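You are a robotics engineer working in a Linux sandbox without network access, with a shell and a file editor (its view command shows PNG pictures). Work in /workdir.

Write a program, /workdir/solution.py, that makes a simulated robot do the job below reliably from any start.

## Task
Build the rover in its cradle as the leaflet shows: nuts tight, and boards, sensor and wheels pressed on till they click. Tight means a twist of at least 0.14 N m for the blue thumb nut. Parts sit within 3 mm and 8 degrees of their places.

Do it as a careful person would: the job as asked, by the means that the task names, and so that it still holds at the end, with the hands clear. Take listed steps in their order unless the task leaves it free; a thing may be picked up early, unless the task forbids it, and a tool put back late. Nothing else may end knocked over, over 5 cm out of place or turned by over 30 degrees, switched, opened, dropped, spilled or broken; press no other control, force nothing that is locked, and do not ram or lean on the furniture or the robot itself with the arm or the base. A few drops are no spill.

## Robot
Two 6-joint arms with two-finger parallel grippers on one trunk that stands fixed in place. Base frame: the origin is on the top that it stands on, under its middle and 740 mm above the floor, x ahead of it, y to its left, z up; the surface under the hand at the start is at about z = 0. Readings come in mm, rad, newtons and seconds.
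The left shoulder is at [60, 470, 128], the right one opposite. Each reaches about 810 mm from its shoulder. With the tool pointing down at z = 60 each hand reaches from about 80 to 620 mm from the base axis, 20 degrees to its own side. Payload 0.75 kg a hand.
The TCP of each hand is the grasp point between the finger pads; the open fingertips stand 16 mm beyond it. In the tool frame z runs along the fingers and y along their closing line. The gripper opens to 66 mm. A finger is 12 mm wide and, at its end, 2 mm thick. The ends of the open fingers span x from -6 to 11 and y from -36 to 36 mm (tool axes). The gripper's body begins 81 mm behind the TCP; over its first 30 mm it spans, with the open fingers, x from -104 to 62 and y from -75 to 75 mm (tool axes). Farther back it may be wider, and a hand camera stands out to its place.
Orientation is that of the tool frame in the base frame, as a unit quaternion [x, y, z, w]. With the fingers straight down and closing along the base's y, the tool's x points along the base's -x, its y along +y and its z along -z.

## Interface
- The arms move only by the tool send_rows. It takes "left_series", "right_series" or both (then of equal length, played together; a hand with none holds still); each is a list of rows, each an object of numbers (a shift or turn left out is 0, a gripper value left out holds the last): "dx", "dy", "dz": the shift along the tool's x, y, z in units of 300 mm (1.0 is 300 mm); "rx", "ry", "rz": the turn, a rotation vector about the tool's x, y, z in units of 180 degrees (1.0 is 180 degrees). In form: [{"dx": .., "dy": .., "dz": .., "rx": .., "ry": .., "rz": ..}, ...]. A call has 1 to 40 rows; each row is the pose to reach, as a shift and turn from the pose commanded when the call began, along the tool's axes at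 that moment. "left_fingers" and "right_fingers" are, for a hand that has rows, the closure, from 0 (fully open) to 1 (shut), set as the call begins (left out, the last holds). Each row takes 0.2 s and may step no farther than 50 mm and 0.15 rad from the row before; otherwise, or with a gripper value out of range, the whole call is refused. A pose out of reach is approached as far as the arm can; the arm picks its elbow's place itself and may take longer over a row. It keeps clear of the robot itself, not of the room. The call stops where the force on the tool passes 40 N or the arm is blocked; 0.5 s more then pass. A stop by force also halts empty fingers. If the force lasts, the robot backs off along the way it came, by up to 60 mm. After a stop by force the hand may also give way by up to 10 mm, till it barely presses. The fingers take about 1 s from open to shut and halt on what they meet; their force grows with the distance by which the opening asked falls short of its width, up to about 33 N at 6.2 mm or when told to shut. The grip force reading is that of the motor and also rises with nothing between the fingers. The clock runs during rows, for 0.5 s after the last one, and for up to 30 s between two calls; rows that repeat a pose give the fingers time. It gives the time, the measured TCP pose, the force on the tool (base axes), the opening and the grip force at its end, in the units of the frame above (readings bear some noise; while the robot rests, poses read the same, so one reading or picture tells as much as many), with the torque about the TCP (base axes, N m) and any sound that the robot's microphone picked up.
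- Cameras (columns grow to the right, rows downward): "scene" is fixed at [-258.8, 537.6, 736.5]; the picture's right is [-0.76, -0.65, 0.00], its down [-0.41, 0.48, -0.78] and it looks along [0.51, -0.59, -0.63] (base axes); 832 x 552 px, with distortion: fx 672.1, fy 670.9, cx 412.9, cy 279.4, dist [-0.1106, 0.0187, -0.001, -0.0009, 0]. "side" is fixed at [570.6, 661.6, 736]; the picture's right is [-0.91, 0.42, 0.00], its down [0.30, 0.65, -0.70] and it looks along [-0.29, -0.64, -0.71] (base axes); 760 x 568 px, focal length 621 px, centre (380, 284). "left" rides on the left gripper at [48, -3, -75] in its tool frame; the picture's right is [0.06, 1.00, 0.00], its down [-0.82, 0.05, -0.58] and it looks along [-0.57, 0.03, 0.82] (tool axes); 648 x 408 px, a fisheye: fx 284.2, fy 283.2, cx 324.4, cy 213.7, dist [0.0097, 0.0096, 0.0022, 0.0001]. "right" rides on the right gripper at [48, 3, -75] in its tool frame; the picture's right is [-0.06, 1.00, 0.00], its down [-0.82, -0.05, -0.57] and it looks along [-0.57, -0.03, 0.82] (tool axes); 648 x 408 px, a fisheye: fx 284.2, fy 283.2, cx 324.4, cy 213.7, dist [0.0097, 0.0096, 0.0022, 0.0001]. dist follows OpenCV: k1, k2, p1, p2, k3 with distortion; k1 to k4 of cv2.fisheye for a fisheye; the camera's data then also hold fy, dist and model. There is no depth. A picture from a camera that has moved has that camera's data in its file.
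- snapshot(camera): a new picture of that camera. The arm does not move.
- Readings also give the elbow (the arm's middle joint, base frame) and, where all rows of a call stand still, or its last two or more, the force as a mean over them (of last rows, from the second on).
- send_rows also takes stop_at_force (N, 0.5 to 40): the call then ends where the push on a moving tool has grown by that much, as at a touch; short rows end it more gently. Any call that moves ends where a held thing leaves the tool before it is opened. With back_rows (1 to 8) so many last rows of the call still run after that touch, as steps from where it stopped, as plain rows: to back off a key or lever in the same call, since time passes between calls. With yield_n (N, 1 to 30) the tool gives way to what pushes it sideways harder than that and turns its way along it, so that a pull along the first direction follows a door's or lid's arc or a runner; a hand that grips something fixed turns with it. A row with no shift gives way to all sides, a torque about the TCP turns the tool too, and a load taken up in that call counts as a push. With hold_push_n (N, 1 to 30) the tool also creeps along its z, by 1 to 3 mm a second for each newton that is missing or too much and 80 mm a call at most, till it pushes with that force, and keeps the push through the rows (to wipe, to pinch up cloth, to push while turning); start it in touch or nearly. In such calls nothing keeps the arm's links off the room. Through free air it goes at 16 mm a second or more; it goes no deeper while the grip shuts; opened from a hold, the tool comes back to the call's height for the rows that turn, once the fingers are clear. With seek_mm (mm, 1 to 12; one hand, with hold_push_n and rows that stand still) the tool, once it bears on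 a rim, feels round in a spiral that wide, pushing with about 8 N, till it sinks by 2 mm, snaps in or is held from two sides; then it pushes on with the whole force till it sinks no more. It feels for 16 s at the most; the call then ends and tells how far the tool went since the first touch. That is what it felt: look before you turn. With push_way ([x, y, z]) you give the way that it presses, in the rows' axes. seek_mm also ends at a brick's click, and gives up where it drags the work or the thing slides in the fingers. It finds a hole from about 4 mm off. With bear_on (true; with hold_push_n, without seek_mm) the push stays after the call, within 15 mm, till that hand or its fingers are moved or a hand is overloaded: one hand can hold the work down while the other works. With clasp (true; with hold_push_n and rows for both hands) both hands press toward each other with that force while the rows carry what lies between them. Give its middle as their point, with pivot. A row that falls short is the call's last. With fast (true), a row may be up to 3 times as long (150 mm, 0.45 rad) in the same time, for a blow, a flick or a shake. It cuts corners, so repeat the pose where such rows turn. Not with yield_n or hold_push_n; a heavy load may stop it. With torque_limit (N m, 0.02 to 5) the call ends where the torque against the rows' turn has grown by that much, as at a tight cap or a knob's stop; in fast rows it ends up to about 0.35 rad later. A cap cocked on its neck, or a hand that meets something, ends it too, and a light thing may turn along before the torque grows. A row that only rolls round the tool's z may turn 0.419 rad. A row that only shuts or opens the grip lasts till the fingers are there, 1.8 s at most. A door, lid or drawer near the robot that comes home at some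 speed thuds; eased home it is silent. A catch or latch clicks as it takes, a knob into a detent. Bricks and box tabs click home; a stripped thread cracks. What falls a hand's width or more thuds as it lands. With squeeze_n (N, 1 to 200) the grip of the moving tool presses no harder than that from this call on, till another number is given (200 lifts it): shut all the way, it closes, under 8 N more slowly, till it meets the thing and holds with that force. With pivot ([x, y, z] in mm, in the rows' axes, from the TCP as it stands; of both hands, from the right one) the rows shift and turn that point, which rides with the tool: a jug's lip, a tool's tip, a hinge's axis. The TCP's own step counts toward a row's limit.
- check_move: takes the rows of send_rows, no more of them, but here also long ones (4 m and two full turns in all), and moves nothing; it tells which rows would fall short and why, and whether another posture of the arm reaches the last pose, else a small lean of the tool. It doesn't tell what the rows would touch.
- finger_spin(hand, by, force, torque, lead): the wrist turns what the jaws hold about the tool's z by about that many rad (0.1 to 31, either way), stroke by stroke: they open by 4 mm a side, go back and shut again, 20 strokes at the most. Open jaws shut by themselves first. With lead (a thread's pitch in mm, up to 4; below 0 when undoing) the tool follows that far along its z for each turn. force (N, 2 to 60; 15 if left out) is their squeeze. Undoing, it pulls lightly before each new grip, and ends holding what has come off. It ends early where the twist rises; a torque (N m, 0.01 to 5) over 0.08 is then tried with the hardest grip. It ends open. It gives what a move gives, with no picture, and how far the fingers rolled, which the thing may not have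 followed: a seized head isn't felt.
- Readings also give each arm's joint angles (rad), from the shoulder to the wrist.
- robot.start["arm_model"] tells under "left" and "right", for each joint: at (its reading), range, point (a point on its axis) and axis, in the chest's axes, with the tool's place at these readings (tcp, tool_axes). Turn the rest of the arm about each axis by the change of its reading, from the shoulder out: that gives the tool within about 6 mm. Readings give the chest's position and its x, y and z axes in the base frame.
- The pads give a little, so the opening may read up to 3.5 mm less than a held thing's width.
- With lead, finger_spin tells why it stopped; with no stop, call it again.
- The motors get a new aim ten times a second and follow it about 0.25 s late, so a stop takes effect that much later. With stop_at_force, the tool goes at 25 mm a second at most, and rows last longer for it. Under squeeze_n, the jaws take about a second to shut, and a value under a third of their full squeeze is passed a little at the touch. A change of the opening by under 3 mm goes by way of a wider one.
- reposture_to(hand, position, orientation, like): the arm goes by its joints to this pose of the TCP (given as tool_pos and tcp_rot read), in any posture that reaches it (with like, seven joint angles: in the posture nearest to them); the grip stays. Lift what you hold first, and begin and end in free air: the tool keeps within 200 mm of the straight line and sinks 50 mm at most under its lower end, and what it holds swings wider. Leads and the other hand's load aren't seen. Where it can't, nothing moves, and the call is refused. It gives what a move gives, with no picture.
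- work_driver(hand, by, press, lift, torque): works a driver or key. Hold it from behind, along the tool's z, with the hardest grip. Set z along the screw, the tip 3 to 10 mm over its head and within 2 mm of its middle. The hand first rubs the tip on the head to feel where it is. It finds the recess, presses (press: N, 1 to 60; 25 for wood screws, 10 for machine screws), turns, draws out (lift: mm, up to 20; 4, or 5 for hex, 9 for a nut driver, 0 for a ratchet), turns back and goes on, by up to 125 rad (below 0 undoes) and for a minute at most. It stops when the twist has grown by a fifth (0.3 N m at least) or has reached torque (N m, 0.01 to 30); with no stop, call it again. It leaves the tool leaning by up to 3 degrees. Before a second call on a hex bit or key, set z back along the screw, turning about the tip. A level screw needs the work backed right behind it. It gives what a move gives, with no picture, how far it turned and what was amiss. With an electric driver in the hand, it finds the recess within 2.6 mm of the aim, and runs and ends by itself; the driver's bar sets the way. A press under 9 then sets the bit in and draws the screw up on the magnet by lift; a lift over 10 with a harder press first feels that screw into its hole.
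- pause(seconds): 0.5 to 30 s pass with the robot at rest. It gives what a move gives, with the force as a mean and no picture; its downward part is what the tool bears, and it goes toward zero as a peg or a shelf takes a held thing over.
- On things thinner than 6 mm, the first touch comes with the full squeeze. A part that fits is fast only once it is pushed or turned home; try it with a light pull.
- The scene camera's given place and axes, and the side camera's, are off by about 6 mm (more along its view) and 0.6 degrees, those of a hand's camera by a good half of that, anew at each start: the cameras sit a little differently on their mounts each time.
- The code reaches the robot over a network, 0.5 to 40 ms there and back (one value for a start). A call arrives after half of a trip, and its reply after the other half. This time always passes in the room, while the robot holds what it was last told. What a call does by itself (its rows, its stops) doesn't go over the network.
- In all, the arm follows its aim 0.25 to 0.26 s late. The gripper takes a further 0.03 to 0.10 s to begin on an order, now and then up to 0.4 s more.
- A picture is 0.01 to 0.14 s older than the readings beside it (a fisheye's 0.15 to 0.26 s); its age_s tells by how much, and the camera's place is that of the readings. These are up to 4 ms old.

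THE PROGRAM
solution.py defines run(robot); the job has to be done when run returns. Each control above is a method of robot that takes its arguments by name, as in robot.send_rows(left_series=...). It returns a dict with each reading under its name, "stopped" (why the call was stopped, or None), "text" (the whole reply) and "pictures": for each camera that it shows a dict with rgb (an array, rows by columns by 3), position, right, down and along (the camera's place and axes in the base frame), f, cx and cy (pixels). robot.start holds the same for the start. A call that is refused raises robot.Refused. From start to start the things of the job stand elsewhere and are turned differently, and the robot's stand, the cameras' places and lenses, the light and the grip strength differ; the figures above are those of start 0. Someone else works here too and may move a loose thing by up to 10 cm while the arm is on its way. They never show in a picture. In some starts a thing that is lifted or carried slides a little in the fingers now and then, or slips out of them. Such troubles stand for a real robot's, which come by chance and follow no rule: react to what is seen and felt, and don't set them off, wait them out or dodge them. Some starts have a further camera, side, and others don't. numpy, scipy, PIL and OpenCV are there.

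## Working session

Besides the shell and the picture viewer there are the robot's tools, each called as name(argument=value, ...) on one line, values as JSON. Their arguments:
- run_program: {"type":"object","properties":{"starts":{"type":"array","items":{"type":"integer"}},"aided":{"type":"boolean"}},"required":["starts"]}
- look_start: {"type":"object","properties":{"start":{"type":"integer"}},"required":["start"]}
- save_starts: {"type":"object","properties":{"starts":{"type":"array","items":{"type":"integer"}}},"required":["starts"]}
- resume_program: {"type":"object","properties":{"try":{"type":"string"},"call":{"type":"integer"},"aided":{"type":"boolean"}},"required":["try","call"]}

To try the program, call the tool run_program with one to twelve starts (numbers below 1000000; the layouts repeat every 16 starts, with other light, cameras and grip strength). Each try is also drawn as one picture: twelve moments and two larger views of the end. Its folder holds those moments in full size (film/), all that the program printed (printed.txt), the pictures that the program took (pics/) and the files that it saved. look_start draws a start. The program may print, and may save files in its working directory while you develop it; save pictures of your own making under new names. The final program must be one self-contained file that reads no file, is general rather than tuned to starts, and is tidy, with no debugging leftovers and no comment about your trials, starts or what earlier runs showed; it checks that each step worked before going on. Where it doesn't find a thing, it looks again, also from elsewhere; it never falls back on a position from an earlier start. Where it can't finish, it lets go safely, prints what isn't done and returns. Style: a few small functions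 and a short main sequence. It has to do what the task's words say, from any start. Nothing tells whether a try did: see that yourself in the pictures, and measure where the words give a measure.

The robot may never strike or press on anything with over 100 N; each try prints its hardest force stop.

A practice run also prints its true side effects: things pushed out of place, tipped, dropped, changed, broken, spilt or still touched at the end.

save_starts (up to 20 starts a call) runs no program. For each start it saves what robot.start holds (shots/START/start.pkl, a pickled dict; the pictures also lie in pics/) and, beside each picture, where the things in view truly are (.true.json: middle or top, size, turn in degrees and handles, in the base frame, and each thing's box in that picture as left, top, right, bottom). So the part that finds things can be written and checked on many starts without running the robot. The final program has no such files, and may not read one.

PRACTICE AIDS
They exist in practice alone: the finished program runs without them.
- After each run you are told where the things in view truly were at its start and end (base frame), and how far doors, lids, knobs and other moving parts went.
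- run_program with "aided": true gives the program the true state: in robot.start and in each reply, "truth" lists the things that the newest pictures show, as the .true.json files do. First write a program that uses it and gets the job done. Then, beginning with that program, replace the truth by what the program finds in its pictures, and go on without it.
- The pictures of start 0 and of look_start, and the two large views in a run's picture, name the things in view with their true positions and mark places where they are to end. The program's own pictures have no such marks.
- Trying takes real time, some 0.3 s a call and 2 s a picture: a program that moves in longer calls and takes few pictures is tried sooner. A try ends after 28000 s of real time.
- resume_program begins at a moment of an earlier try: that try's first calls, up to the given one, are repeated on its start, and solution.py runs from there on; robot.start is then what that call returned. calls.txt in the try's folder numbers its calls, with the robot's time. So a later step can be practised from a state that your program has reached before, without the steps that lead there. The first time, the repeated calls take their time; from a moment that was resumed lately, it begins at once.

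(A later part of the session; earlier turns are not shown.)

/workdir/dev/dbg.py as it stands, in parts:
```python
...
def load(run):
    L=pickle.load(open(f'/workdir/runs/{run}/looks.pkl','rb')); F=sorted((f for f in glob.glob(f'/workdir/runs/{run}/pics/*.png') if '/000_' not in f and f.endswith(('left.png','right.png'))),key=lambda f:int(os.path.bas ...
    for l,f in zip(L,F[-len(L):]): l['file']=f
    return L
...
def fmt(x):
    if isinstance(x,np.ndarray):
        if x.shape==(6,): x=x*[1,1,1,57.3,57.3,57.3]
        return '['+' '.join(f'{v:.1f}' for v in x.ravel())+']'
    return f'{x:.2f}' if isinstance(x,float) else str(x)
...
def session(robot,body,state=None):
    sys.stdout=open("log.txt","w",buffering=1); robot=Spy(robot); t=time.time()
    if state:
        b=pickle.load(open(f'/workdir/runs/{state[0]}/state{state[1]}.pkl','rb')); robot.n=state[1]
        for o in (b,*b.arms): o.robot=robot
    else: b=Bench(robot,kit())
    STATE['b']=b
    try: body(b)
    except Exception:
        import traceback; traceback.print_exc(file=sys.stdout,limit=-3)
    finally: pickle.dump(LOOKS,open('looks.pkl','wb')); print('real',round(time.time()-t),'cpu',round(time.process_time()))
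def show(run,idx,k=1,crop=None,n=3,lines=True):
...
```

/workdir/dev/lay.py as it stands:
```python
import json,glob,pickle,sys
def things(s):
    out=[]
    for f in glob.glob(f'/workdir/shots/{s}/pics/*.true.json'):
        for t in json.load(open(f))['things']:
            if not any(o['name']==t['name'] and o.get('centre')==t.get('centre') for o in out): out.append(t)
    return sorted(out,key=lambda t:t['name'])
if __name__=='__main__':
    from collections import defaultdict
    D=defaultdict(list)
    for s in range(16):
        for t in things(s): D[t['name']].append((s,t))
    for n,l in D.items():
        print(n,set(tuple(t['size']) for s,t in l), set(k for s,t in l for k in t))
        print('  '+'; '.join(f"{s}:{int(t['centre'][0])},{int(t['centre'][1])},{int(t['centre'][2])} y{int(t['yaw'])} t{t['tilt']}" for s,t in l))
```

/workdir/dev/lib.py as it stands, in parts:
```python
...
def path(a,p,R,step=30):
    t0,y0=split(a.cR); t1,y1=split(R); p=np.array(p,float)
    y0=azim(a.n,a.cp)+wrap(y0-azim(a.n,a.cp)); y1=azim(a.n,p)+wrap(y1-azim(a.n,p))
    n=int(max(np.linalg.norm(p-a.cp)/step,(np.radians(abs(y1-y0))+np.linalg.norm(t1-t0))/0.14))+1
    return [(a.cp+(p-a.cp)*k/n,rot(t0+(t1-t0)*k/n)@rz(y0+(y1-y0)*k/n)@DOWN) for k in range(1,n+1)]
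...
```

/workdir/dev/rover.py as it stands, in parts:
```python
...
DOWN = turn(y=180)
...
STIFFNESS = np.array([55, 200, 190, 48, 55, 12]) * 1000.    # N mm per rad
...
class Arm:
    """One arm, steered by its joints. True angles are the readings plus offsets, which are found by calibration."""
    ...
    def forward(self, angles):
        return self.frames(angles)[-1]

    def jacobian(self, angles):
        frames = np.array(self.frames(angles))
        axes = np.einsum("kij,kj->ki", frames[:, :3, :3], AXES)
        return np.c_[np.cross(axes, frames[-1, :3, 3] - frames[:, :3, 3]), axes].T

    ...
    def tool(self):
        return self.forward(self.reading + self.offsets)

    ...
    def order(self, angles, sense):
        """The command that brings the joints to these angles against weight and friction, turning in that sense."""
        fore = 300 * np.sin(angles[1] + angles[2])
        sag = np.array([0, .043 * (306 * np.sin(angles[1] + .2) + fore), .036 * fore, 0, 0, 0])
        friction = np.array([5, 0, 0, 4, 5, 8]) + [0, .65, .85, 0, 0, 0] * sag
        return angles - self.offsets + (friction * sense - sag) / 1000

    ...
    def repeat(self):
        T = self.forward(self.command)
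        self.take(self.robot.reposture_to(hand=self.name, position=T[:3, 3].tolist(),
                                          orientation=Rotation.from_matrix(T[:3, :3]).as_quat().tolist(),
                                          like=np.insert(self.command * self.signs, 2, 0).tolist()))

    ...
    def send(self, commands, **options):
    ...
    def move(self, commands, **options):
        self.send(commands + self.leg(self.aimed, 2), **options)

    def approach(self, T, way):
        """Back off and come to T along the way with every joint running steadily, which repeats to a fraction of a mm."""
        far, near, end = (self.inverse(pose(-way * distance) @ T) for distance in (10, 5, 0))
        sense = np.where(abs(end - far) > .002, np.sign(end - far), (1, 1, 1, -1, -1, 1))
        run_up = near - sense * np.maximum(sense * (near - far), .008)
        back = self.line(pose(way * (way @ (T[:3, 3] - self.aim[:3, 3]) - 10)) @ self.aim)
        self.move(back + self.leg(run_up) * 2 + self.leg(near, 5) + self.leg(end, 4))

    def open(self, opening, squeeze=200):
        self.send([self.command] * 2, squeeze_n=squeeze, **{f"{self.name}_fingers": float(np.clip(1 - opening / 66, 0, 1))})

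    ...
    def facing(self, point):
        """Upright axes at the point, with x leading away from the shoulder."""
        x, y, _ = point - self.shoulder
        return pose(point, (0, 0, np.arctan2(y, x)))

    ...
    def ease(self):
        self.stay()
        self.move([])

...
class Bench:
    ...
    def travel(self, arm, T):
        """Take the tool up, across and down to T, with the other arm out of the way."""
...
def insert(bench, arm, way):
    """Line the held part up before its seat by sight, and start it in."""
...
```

View /workdir/dev/m.png

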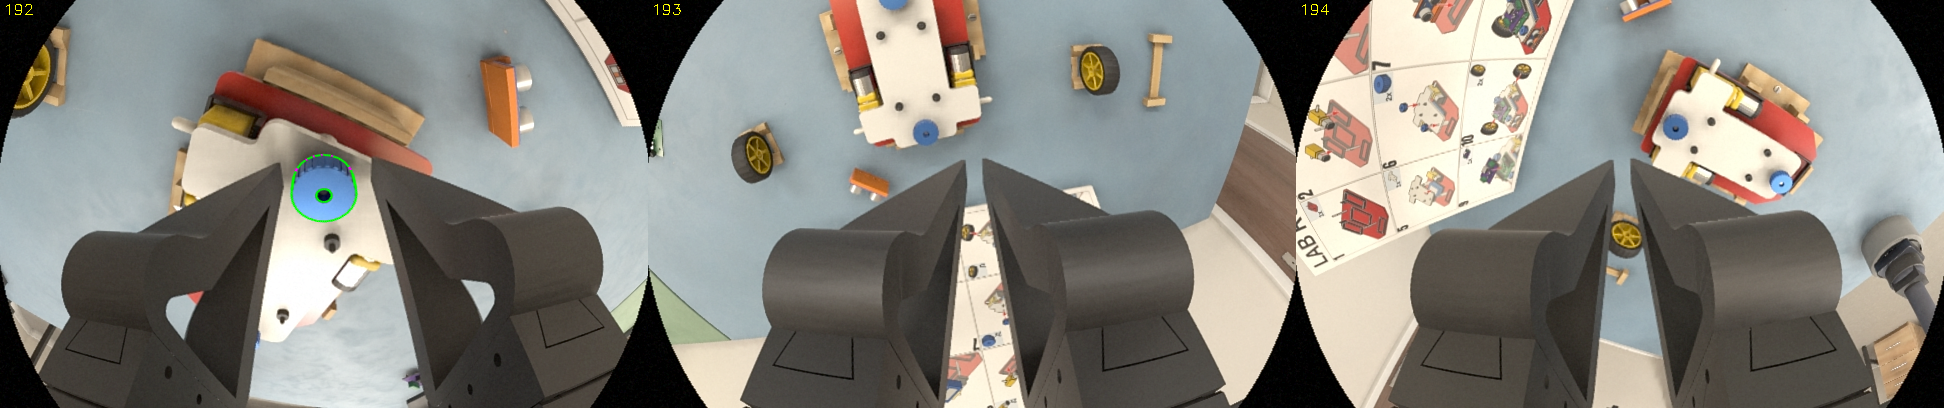

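```bash
cd /workdir/dev; cat >> dbg.py <<'E'
TRACE=[]
_take=Arm.take
def take(self,reply):
    _take(self,reply)
    if self.robot is not None and hasattr(self.robot,'n'):
        TRACE.append(dict(n=self.robot.n,hand=self.name,reading=self.reading,aimed=getattr(self,'aimed',None),offsets=self.offsets,tool=self.tool,opening=self.opening,force=reply[self.name+'_force'],torque=reply[self.name+'_torque'],grip=reply[self.name+'_gripper_force'],by=[sys._getframe(k).f_code.co_name for k in (1,2,3,4)]))
Arm.take=take
def trace(run,a,b):
    for t in pickle.load(open(f'/workdir/runs/{run}/trace.pkl','rb')):
        if a<=t['n']<=b: print(t['n'],t['hand'][0],fmt(t['tool'][:3,3]),((t['reading']+t['offsets']-t['aimed'])*1000).round().astype(int),t['opening'],t['force'],'<'.join(t['by'][1:]))
E
sed -i "s/finally: pickle.dump(LOOKS/finally: pickle.dump(TRACE,open('trace.pkl','wb')); pickle.dump(LOOKS/" dbg.py
python3 -c "
from dbg import *
np.set_printoptions(precision=3)
L=load('050_start30')
for i in (174,175,176,179,191,192): print(i,L[i]['reading'],L[i]['tool'][:3,3])
b=pickle.load(open(f'../runs/050_start30/state885.pkl','rb')); a=b.arms[0]; print(a.reading,a.tool[:3,3],a.reply['right_force'])
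"; sed -n '765,770p;881,885p' ../runs/050_start30/calls.txt | tr '\n' '|'; grep -B6 "left the tool" ../runs/050_start29/log.txt | grep -v truth | cut -c1-120; grep -A2 "left the tool" ../runs/050_start29/log.txt | grep -o "('ver deck[^)]*)"; grep -h -A12 " deck left" ../runs/050_start29/log.txt | tail -12| cut -c1-120
```

```text
174 [ 0.969  0.906  0.611 -0.077  1.566 -2.681] [406.106 -13.394  85.502]
175 [ 0.968  0.902  0.617 -0.082  1.561 -2.698] [407.276 -14.038  86.383]
176 [ 0.963  0.916  0.574 -0.089  1.568 -2.7  ] [414.098 -12.301  91.131]
179 [ 0.969  0.913  0.604 -0.077  1.574 -2.672] [405.637 -14.118  83.47 ]
191 [ 0.969  0.93   0.574 -0.077  1.597 -2.653] [405.54  -13.844  83.261]
192 [ 0.966  0.937  0.574 -0.08   1.593 -2.697] [407.449 -14.8    78.919]
[ 0.953  0.941  0.531 -0.089  1.587 -2.419] [420.314 -13.857  89.917] [-8.4, -13.3, -2.2]
765 1251.0 s send_rows|766 1252.5 s send_rows|767 1254.1 s send_rows|768 1255.0 s send_rows|769 1256.5 s send_rows|770 1258.4 s send_rows|881 1424.3 s snapshot|882 1425.9 s send_rows|883 1426.8 s send_rows|884 1428.3 s send_rows|885 1429.9 s send_rows|263/101 miss [-0.4 0.4 0.0 0.1 1.5 1.2] 0.68 0.71 [-1.6 -0.1 -0.2 -0.1 -0.1 0.0]
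267/102 placed [-0.2 0.0 0.9 0.2 0.1 -0.2] 1.00 0.80
267/102 SAVE done t=510
270/102 deck left 6.47 11.84 0 [481.0 337.2 10.2] [-15.7 0.0 179.3]
275/104 pick [-0.4 0.5 -0.3 -0.3 0.1 0.1] [-0.2 0.3 0.1 0.0 0.1 0.1]
277/104 closed [1.3 0.7 -0.1 0.3 -0.2 0.0] 54.90 30.70
  ! 278 send_rows {'stopped': 'stopped in row 12 (left hand): the held thing left the tool; the commanded pose is now th
The deck: the left arm was stopped.
278/104 SETBACK
288/106 deck left 6.45 11.84 0 [481.1 335.9 10.7] [-15.7 0.0 179.3]
292/108 pick [-0.0 -0.1 -0.3 0.0 -0.1 0.4] [-0.1 0.1 -0.2 0.1 0.0 0.2]
294/108 closed [1.9 1.1 -0.1 0.2 -0.4 0.1] 54.90 30.60
  ! 295 send_rows {'stopped': 'stopped in row 13 (left hand): the held thing left the tool; the commanded pose is now th
('ver deck', 475, 339, 15, 6)
('ver deck', 473, 333, 16, 7)
309/112 pick [-1.4 0.6 -0.5 -0.1 0.1 0.3] [-0.2 0.8 -0.1 0.0 0.0 0.1]
311/113 pick [0.5 0.3 -0.3 -0.2 -0.2 -0.0] [-0.6 0.6 -0.4 0.1 0.1 0.1]
313/113 closed [0.7 1.2 0.1 0.1 -0.1 0.4] 54.90 31.00
314/113 SAVE t=600
316/114 miss [-1.8 -3.2 29.6 0.1 -0.2 -0.6] 0.88 0.78 [0.1 0.3 0.4 0.2 0.0 0.2]
318/115 miss [-1.3 0.8 17.9 0.3 0.4 0.0] 0.89 0.69 [0.1 0.3 0.4 0.2 0.0 0.2]
320/116 miss [1.3 -1.6 18.0 -0.3 -0.3 0.0] 0.90 0.78 [0.1 0.3 0.4 0.2 0.0 0.2]
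322/117 miss [0.3 1.4 17.0 0.0 -0.0 0.2] 0.90 0.80 [0.1 0.3 0.4 0.2 0.0 0.2]
324/118 miss [-0.5 -2.8 16.4 -0.2 -0.1 -0.1] 0.89 0.73 [0.1 0.3 0.4 0.2 0.0 0.2]
326/119 miss [0.1 -1.2 16.6 0.1 0.1 -0.2] 0.89 0.81 [0.1 0.3 0.4 0.2 0.0 0.2]
328/120 miss [1.2 -0.3 16.2 0.0 -0.1 0.2] 0.90 0.76 [0.1 0.3 0.4 0.2 0.0 0.2]
330/121 miss [0.2 -1.2 16.1 -0.2 -0.1 -0.0] 0.90 0.77 [0.1 0.3 0.4 0.2 0.0 0.2]
```

```bash
cd /workdir/dev && cat > ../solution.py <<'E'
import sys; sys.path.insert(0,'/workdir/dev')
from dbg import *
def run(robot):
    def body(b):
        a=b.busy; P=np.array([395.,-20,125]); T=a.facing(P)@DOWN
        def show(tag,q0): print(tag,((a.reading+a.offsets-q0)*1000).round().astype(int),fmt((a.tool-a.forward(q0))[:3,3]@a.facing(P)[:3,:3]))
        def centre(q0):
            E=[]
            for s in (1,-1,1,-1,1,-1):
                S=s*np.array([1,1,1,1,1,1]); a.send([a.order(q0-.04*S,0)]*3+list(np.linspace(a.order(q0-.04*S,0),a.order(q0,0),6))+[a.order(q0,0)]*3); E.append(a.reading+a.offsets-q0)
            E=np.array(E)*1000; print('centre',E.mean(0).round(1),'band',(E[1::2]-E[::2]).mean(0).round(1)/2,'sd',np.sqrt((E[1::2].var(0,ddof=1)+E[::2].var(0,ddof=1))/2).round(1)); a.aimed=q0
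        for phase,roll in (('drifted',-2.7),('reset',-2.7),('rolled',0),('rolled',2.7)):
            b.travel(a,T); a.move(a.roll(roll)); q0=a.aimed.copy(); print(phase,q0)
            if phase=='reset': a.repeat()
            centre(q0); a.approach(a.forward(q0),-Z); show('at',q0)
            for k in range(6):
                a.ease()
                if k%2: show(k,q0)
    session(robot,body,('043_start9',414))
E
```

```text
(no output)
```

resume_program(try="043_start9", call=414)

```text
start 9: the program ran to its end; ended at 1036 s after 61 calls; force stops 0; side effects: rv nut0 is still touched; picture: runs/051_start9/film.png
truly, at the start (base frame, mm): gear motor middle [199.0, 142.0, 11.0], turned 146.0 degrees; spacer sleeve middle [501.0, -16.0, 11.0], turned 154.0 degrees; gear motor middle [258.0, -139.0, 11.0], turned 34.0 degrees; spacer sleeve middle [296.0, 317.0, 11.0], turned 36.0 degrees; battery pack middle [97.0, -24.0, 9.0], turned -7.0 degrees; rover deck middle [469.0, 296.0, 16.0], turned -19.0 degrees; rover wheel middle [390.0, 185.0, 27.0], turned 0.0 degrees; blue thumb nut middle [285.0, -222.0, 7.0], turned 109.0 degrees; rover wheel middle [390.0, -205.0, 27.0], turned 0.0 degrees; blue thumb nut middle [345.0, 126.0, 7.0], turned -65.0 degrees; rover controller board middle [304.0, -418.0, 5.0], turned 142.0 degrees; motor shield middle [351.0, -289.0, 10.0], turned -22.0 degrees; distance sensor middle [503.0, -210.0, 14.0], turned 129.0 degrees; rover chassis middle [339.0, -10.0, 45.0], turned -90.0 degrees; rover leaflet middle [641.0, -13.0, 133.0], turned -90.0 degrees
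truly, at the end (base frame, mm): gear motor middle [378.0, 39.0, 45.0], turned 180.0 degrees; spacer sleeve middle [292.0, -10.0, 45.0], turned 84.0 degrees; gear motor middle [378.0, -60.0, 45.0], turned 8.0 degrees; battery pack middle [350.0, -10.0, 43.0], turned -90.0 degrees; rover deck middle [350.0, -11.0, 63.0], turned -90.0 degrees; rover wheel middle [390.0, 185.0, 27.0], turned 0.0 degrees; blue thumb nut middle [390.0, -25.0, 110.0], turned -178.0 degrees; rover wheel middle [390.0, -205.0, 27.0], turned 0.0 degrees; blue thumb nut middle [292.0, -10.0, 68.0], turned 43.0 degrees; rover controller board middle [304.0, -418.0, 5.0], turned 142.0 degrees; motor shield middle [351.0, -289.0, 10.0], turned -22.0 degrees; distance sensor middle [503.0, -210.0, 14.0], turned 129.0 degrees; rover chassis middle [338.0, -10.0, 45.0], turned -90.0 degrees; rover leaflet middle [641.0, -13.0, 133.0], turned -90.0 degrees
```

```bash
cd /workdir; cat runs/051_start9/log.txt | cut -c1-170
```

```text
drifted [ 0.93  0.85  0.58 -0.    1.71 -2.66]
centre [ 0.2 -1.5  1.2 -0.9 -3.2 -1.3] band [ 5.25 14.45  3.85  3.2   3.05  5.35] sd [ 1.   5.1 12.9  1.9  7.2  2.6]
at [ -3   6 -11  -2   6   0] [0.5 -2.0 0.0]
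1 [ -3   9 -44  -2  30   0] [0.8 -2.0 7.7]
3 [ -3  10 -52  -2  39   0] [0.0 -1.9 9.6]
5 [ -3  10 -52  -2  40   0] [-0.2 -1.9 9.7]
reset [ 0.93  0.85  0.58 -0.    1.71 -2.66]
centre [-0.5 -2.  -0.5 -0.3 -3.2 -2.7] band [ 6.   15.15  0.8   1.75  2.3   5.  ] sd [1.8 6.5 9.2 2.1 8.6 0.9]
at [ -3  -4  14  -2 -12   3] [0.2 -1.9 -1.7]
1 [ -3  -4  21  -5 -21   3] [0.9 -2.5 -3.7]
3 [ -3  -5  20  -5 -21   3] [1.0 -2.6 -3.5]
5 [ -3  -5  19  -5 -21   3] [1.1 -2.5 -3.0]
rolled [ 0.93  0.85  0.58 -0.    1.71  0.04]
centre [ 1.2 -2.7  5.  -2.8 -2.7  1. ] band [ 6.5  18.1  -2.    1.4   6.55  5.35] sd [ 1.5  4.9 12.6  1.7  5.4  2.3]
at [ -3  -7  21  -2 -17   2] [0.1 -2.0 -2.5]
1 [ -3  -8  27  -2 -21   3] [-0.1 -2.2 -3.7]
3 [ -3  -7  24  -2 -17   3] [-0.4 -2.1 -3.5]
5 [ -3  -7  24  -2 -18   3] [-0.3 -2.2 -3.2]
rolled [ 0.93  0.85  0.58 -0.    1.71  2.74]
centre [-0.8 -3.7  7.2 -0.2 -5.6 -1.5] band [ 4.9  12.55  7.8   3.2  -1.95  2.85] sd [ 1.2  9.6 13.1  1.6 10.1  1.8]
at [ -4  -4  16   0 -15   4] [0.5 -1.9 -2.3]
1 [ -3  -4  23  -2 -14   4] [-0.8 -2.0 -4.5]
3 [-3 -3 17 -2 -8  4] [-1.2 -1.9 -3.6]
5 [ -3  -4  20  -2 -10   4] [-1.1 -1.9 -3.4]
real 118 cpu 2
```

```bash
cd /workdir/dev && cat > ../solution.py <<'E'
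import sys; sys.path.insert(0,'/workdir/dev')
from dbg import *
def run(robot):
    def body(b):
        a=b.busy; P=np.array([395.,-20,135]); T=a.facing(P)@DOWN
        b.travel(a,T); q0=a.aimed.copy(); c=a.order(q0,0); e=np.eye(6); print(c)
        def probe():
            tau=a.jacobian(a.reading)[:3].T@np.array(a.reply['right_force'])/STIFFNESS
            return np.r_[(a.reading+a.offsets-q0)[[0,2]],tau[2]]*1000
        for name,rows in (('zero',lambda k:[c]),('roll.001',lambda k:[c+e[5]*.001*(k%2)]),('roll.1',lambda k:[c+e[5]*.1*(k%2)]),('roll.1 back',lambda k:[c+e[5]*.1,c]),
                          ('roll long',lambda k:[c+e[5]*.1,c]*4),('J1 2mm',lambda k:[c+e[0]*.004,c]),('J1 20mm',lambda k:[c+e[0]*.04]*2+[c]*2),('zero',lambda k:[c]*4)):
            R=[]
            for k in range(24): a.send(rows(k)); R.append(probe())
            R=np.array(R); print(name)
            for j in ((0,1,2) if '20' in name else (1,2)): print('  ',' '.join(f'{x:.0f}' for x in R[:,j]))
    session(robot,body,('043_start9',414))
E
```

```text
(no output)
```

resume_program(try="043_start9", call=414)

```text
start 9: the program ran to its end; ended at 1109 s after 193 calls; force stops 0; side effects: rv nut0 is still touched; picture: runs/052_start9/film.png
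truly, at the start (base frame, mm): gear motor middle [199.0, 142.0, 11.0], turned 146.0 degrees; spacer sleeve middle [501.0, -16.0, 11.0], turned 154.0 degrees; gear motor middle [258.0, -139.0, 11.0], turned 34.0 degrees; spacer sleeve middle [296.0, 317.0, 11.0], turned 36.0 degrees; battery pack middle [97.0, -24.0, 9.0], turned -7.0 degrees; rover deck middle [469.0, 296.0, 16.0], turned -19.0 degrees; rover wheel middle [390.0, 185.0, 27.0], turned 0.0 degrees; blue thumb nut middle [285.0, -222.0, 7.0], turned 109.0 degrees; rover wheel middle [390.0, -205.0, 27.0], turned 0.0 degrees; blue thumb nut middle [345.0, 126.0, 7.0], turned -65.0 degrees; rover controller board middle [304.0, -418.0, 5.0], turned 142.0 degrees; motor shield middle [351.0, -289.0, 10.0], turned -22.0 degrees; distance sensor middle [503.0, -210.0, 14.0], turned 129.0 degrees; rover chassis middle [339.0, -10.0, 45.0], turned -90.0 degrees; rover leaflet middle [641.0, -13.0, 133.0], turned -90.0 degrees
truly, at the end (base frame, mm): gear motor middle [378.0, 39.0, 45.0], turned 180.0 degrees; spacer sleeve middle [292.0, -10.0, 45.0], turned 84.0 degrees; gear motor middle [378.0, -60.0, 45.0], turned 8.0 degrees; battery pack middle [350.0, -10.0, 43.0], turned -90.0 degrees; rover deck middle [350.0, -11.0, 63.0], turned -90.0 degrees; rover wheel middle [390.0, 185.0, 27.0], turned 0.0 degrees; blue thumb nut middle [387.0, -25.0, 125.0], turned -20.0 degrees; rover wheel middle [390.0, -205.0, 27.0], turned 0.0 degrees; blue thumb nut middle [292.0, -10.0, 68.0], turned 43.0 degrees; rover controller board middle [304.0, -418.0, 5.0], turned 142.0 degrees; motor shield middle [351.0, -289.0, 10.0], turned -22.0 degrees; distance sensor middle [503.0, -210.0, 14.0], turned 129.0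 degrees; rover chassis middle [338.0, -10.0, 45.0], turned -90.0 degrees; rover leaflet middle [641.0, -13.0, 133.0], turned -90.0 degrees
```

```bash
cd /workdir && cat runs/052_start9/log.txt | cut -c1-170
```

```text
[ 0.9   0.83  0.51  0.06  1.81 -0.04]
zero
   -9 -9 -9 -9 -9 -11 -11 -11 -10 -10 -10 -12 -12 -12 -12 -12 -12 -12 -13 -13 -13 -13 -13 -13
   8 9 8 7 7 6 6 6 5 5 5 5 5 5 2 3 3 2 3 3 2 1 3 2
roll.001
   -13 -13 -13 -13 -13 -13 -14 -13 -13 -13 -13 -13 -13 -13 -2 -5 -5 -5 -5 -5 -5 -6 -6 -6
   2 2 -1 1 -2 -1 -1 -2 -1 -0 1 -2 -1 -1 -14 -3 -2 -4 -3 -2 -2 2 1 1
roll.1
   -7 -10 -4 -1 -5 -6 -7 -10 -14 -12 -5 -5 -4 -8 -2 2 -6 -7 -6 -9 -1 8 7 7
   3 12 -9 -10 0 0 13 -3 6 0 4 -6 -7 8 -14 -7 15 3 5 13 -13 -14 -6 -6
roll.1 back
   1 10 3 -24 -9 -18 -7 -15 -7 -10 -15 -19 -22 -18 0 -13 -14 -3 6 -4 -14 -2 -14 -14
   11 -15 10 18 15 15 -13 15 -2 9 -1 -3 3 -6 -14 15 9 -5 -12 11 13 -2 15 -11
roll long
   -16 -3 -10 -14 1 -2 -8 -23 -13 -5 -8 -8 1 -2 -9 -9 7 -11 -6 -5 -21 -11 -1 -3
   -11 5 -4 16 -14 11 16 8 14 -3 -0 2 -14 -12 7 8 -7 17 5 12 15 -12 -4 11
J1 2mm
   -1 -4 -1 -3 -3 -3 -11 -3 -5 -3 -6 -6 -6 -5 -3 -7 -5 -5 -8 -8 -5 -17 -13 -13
   -6 2 -3 2 3 2 15 -12 -4 -8 6 1 1 -3 -12 6 -0 0 5 7 -2 18 -7 -8
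J1 20mm
   2 5 4 2 2 1 2 2 4 1 -1 3 4 4 4 3 5 3 4 1 2 4 0 4
   13 7 7 2 -16 -7 -5 -27 -5 8 6 -13 -20 12 31 33 30 15 -8 1 7 8 36 41
   -7 11 8 7 8 -6 -2 16 -13 -4 3 9 8 -10 -18 -13 3 12 -12 14 -6 -0 -21 -19
zero
   42 42 42 44 44 44 44 45 45 45 46 45 23 22 21 19 19 19 17 17 17 16 16 15
   -19 -16 -16 -14 -13 -14 -10 -11 -11 -9 -8 -10 16 13 14 12 13 12 9 10 7 8 6 6
real 201 cpu 2
```

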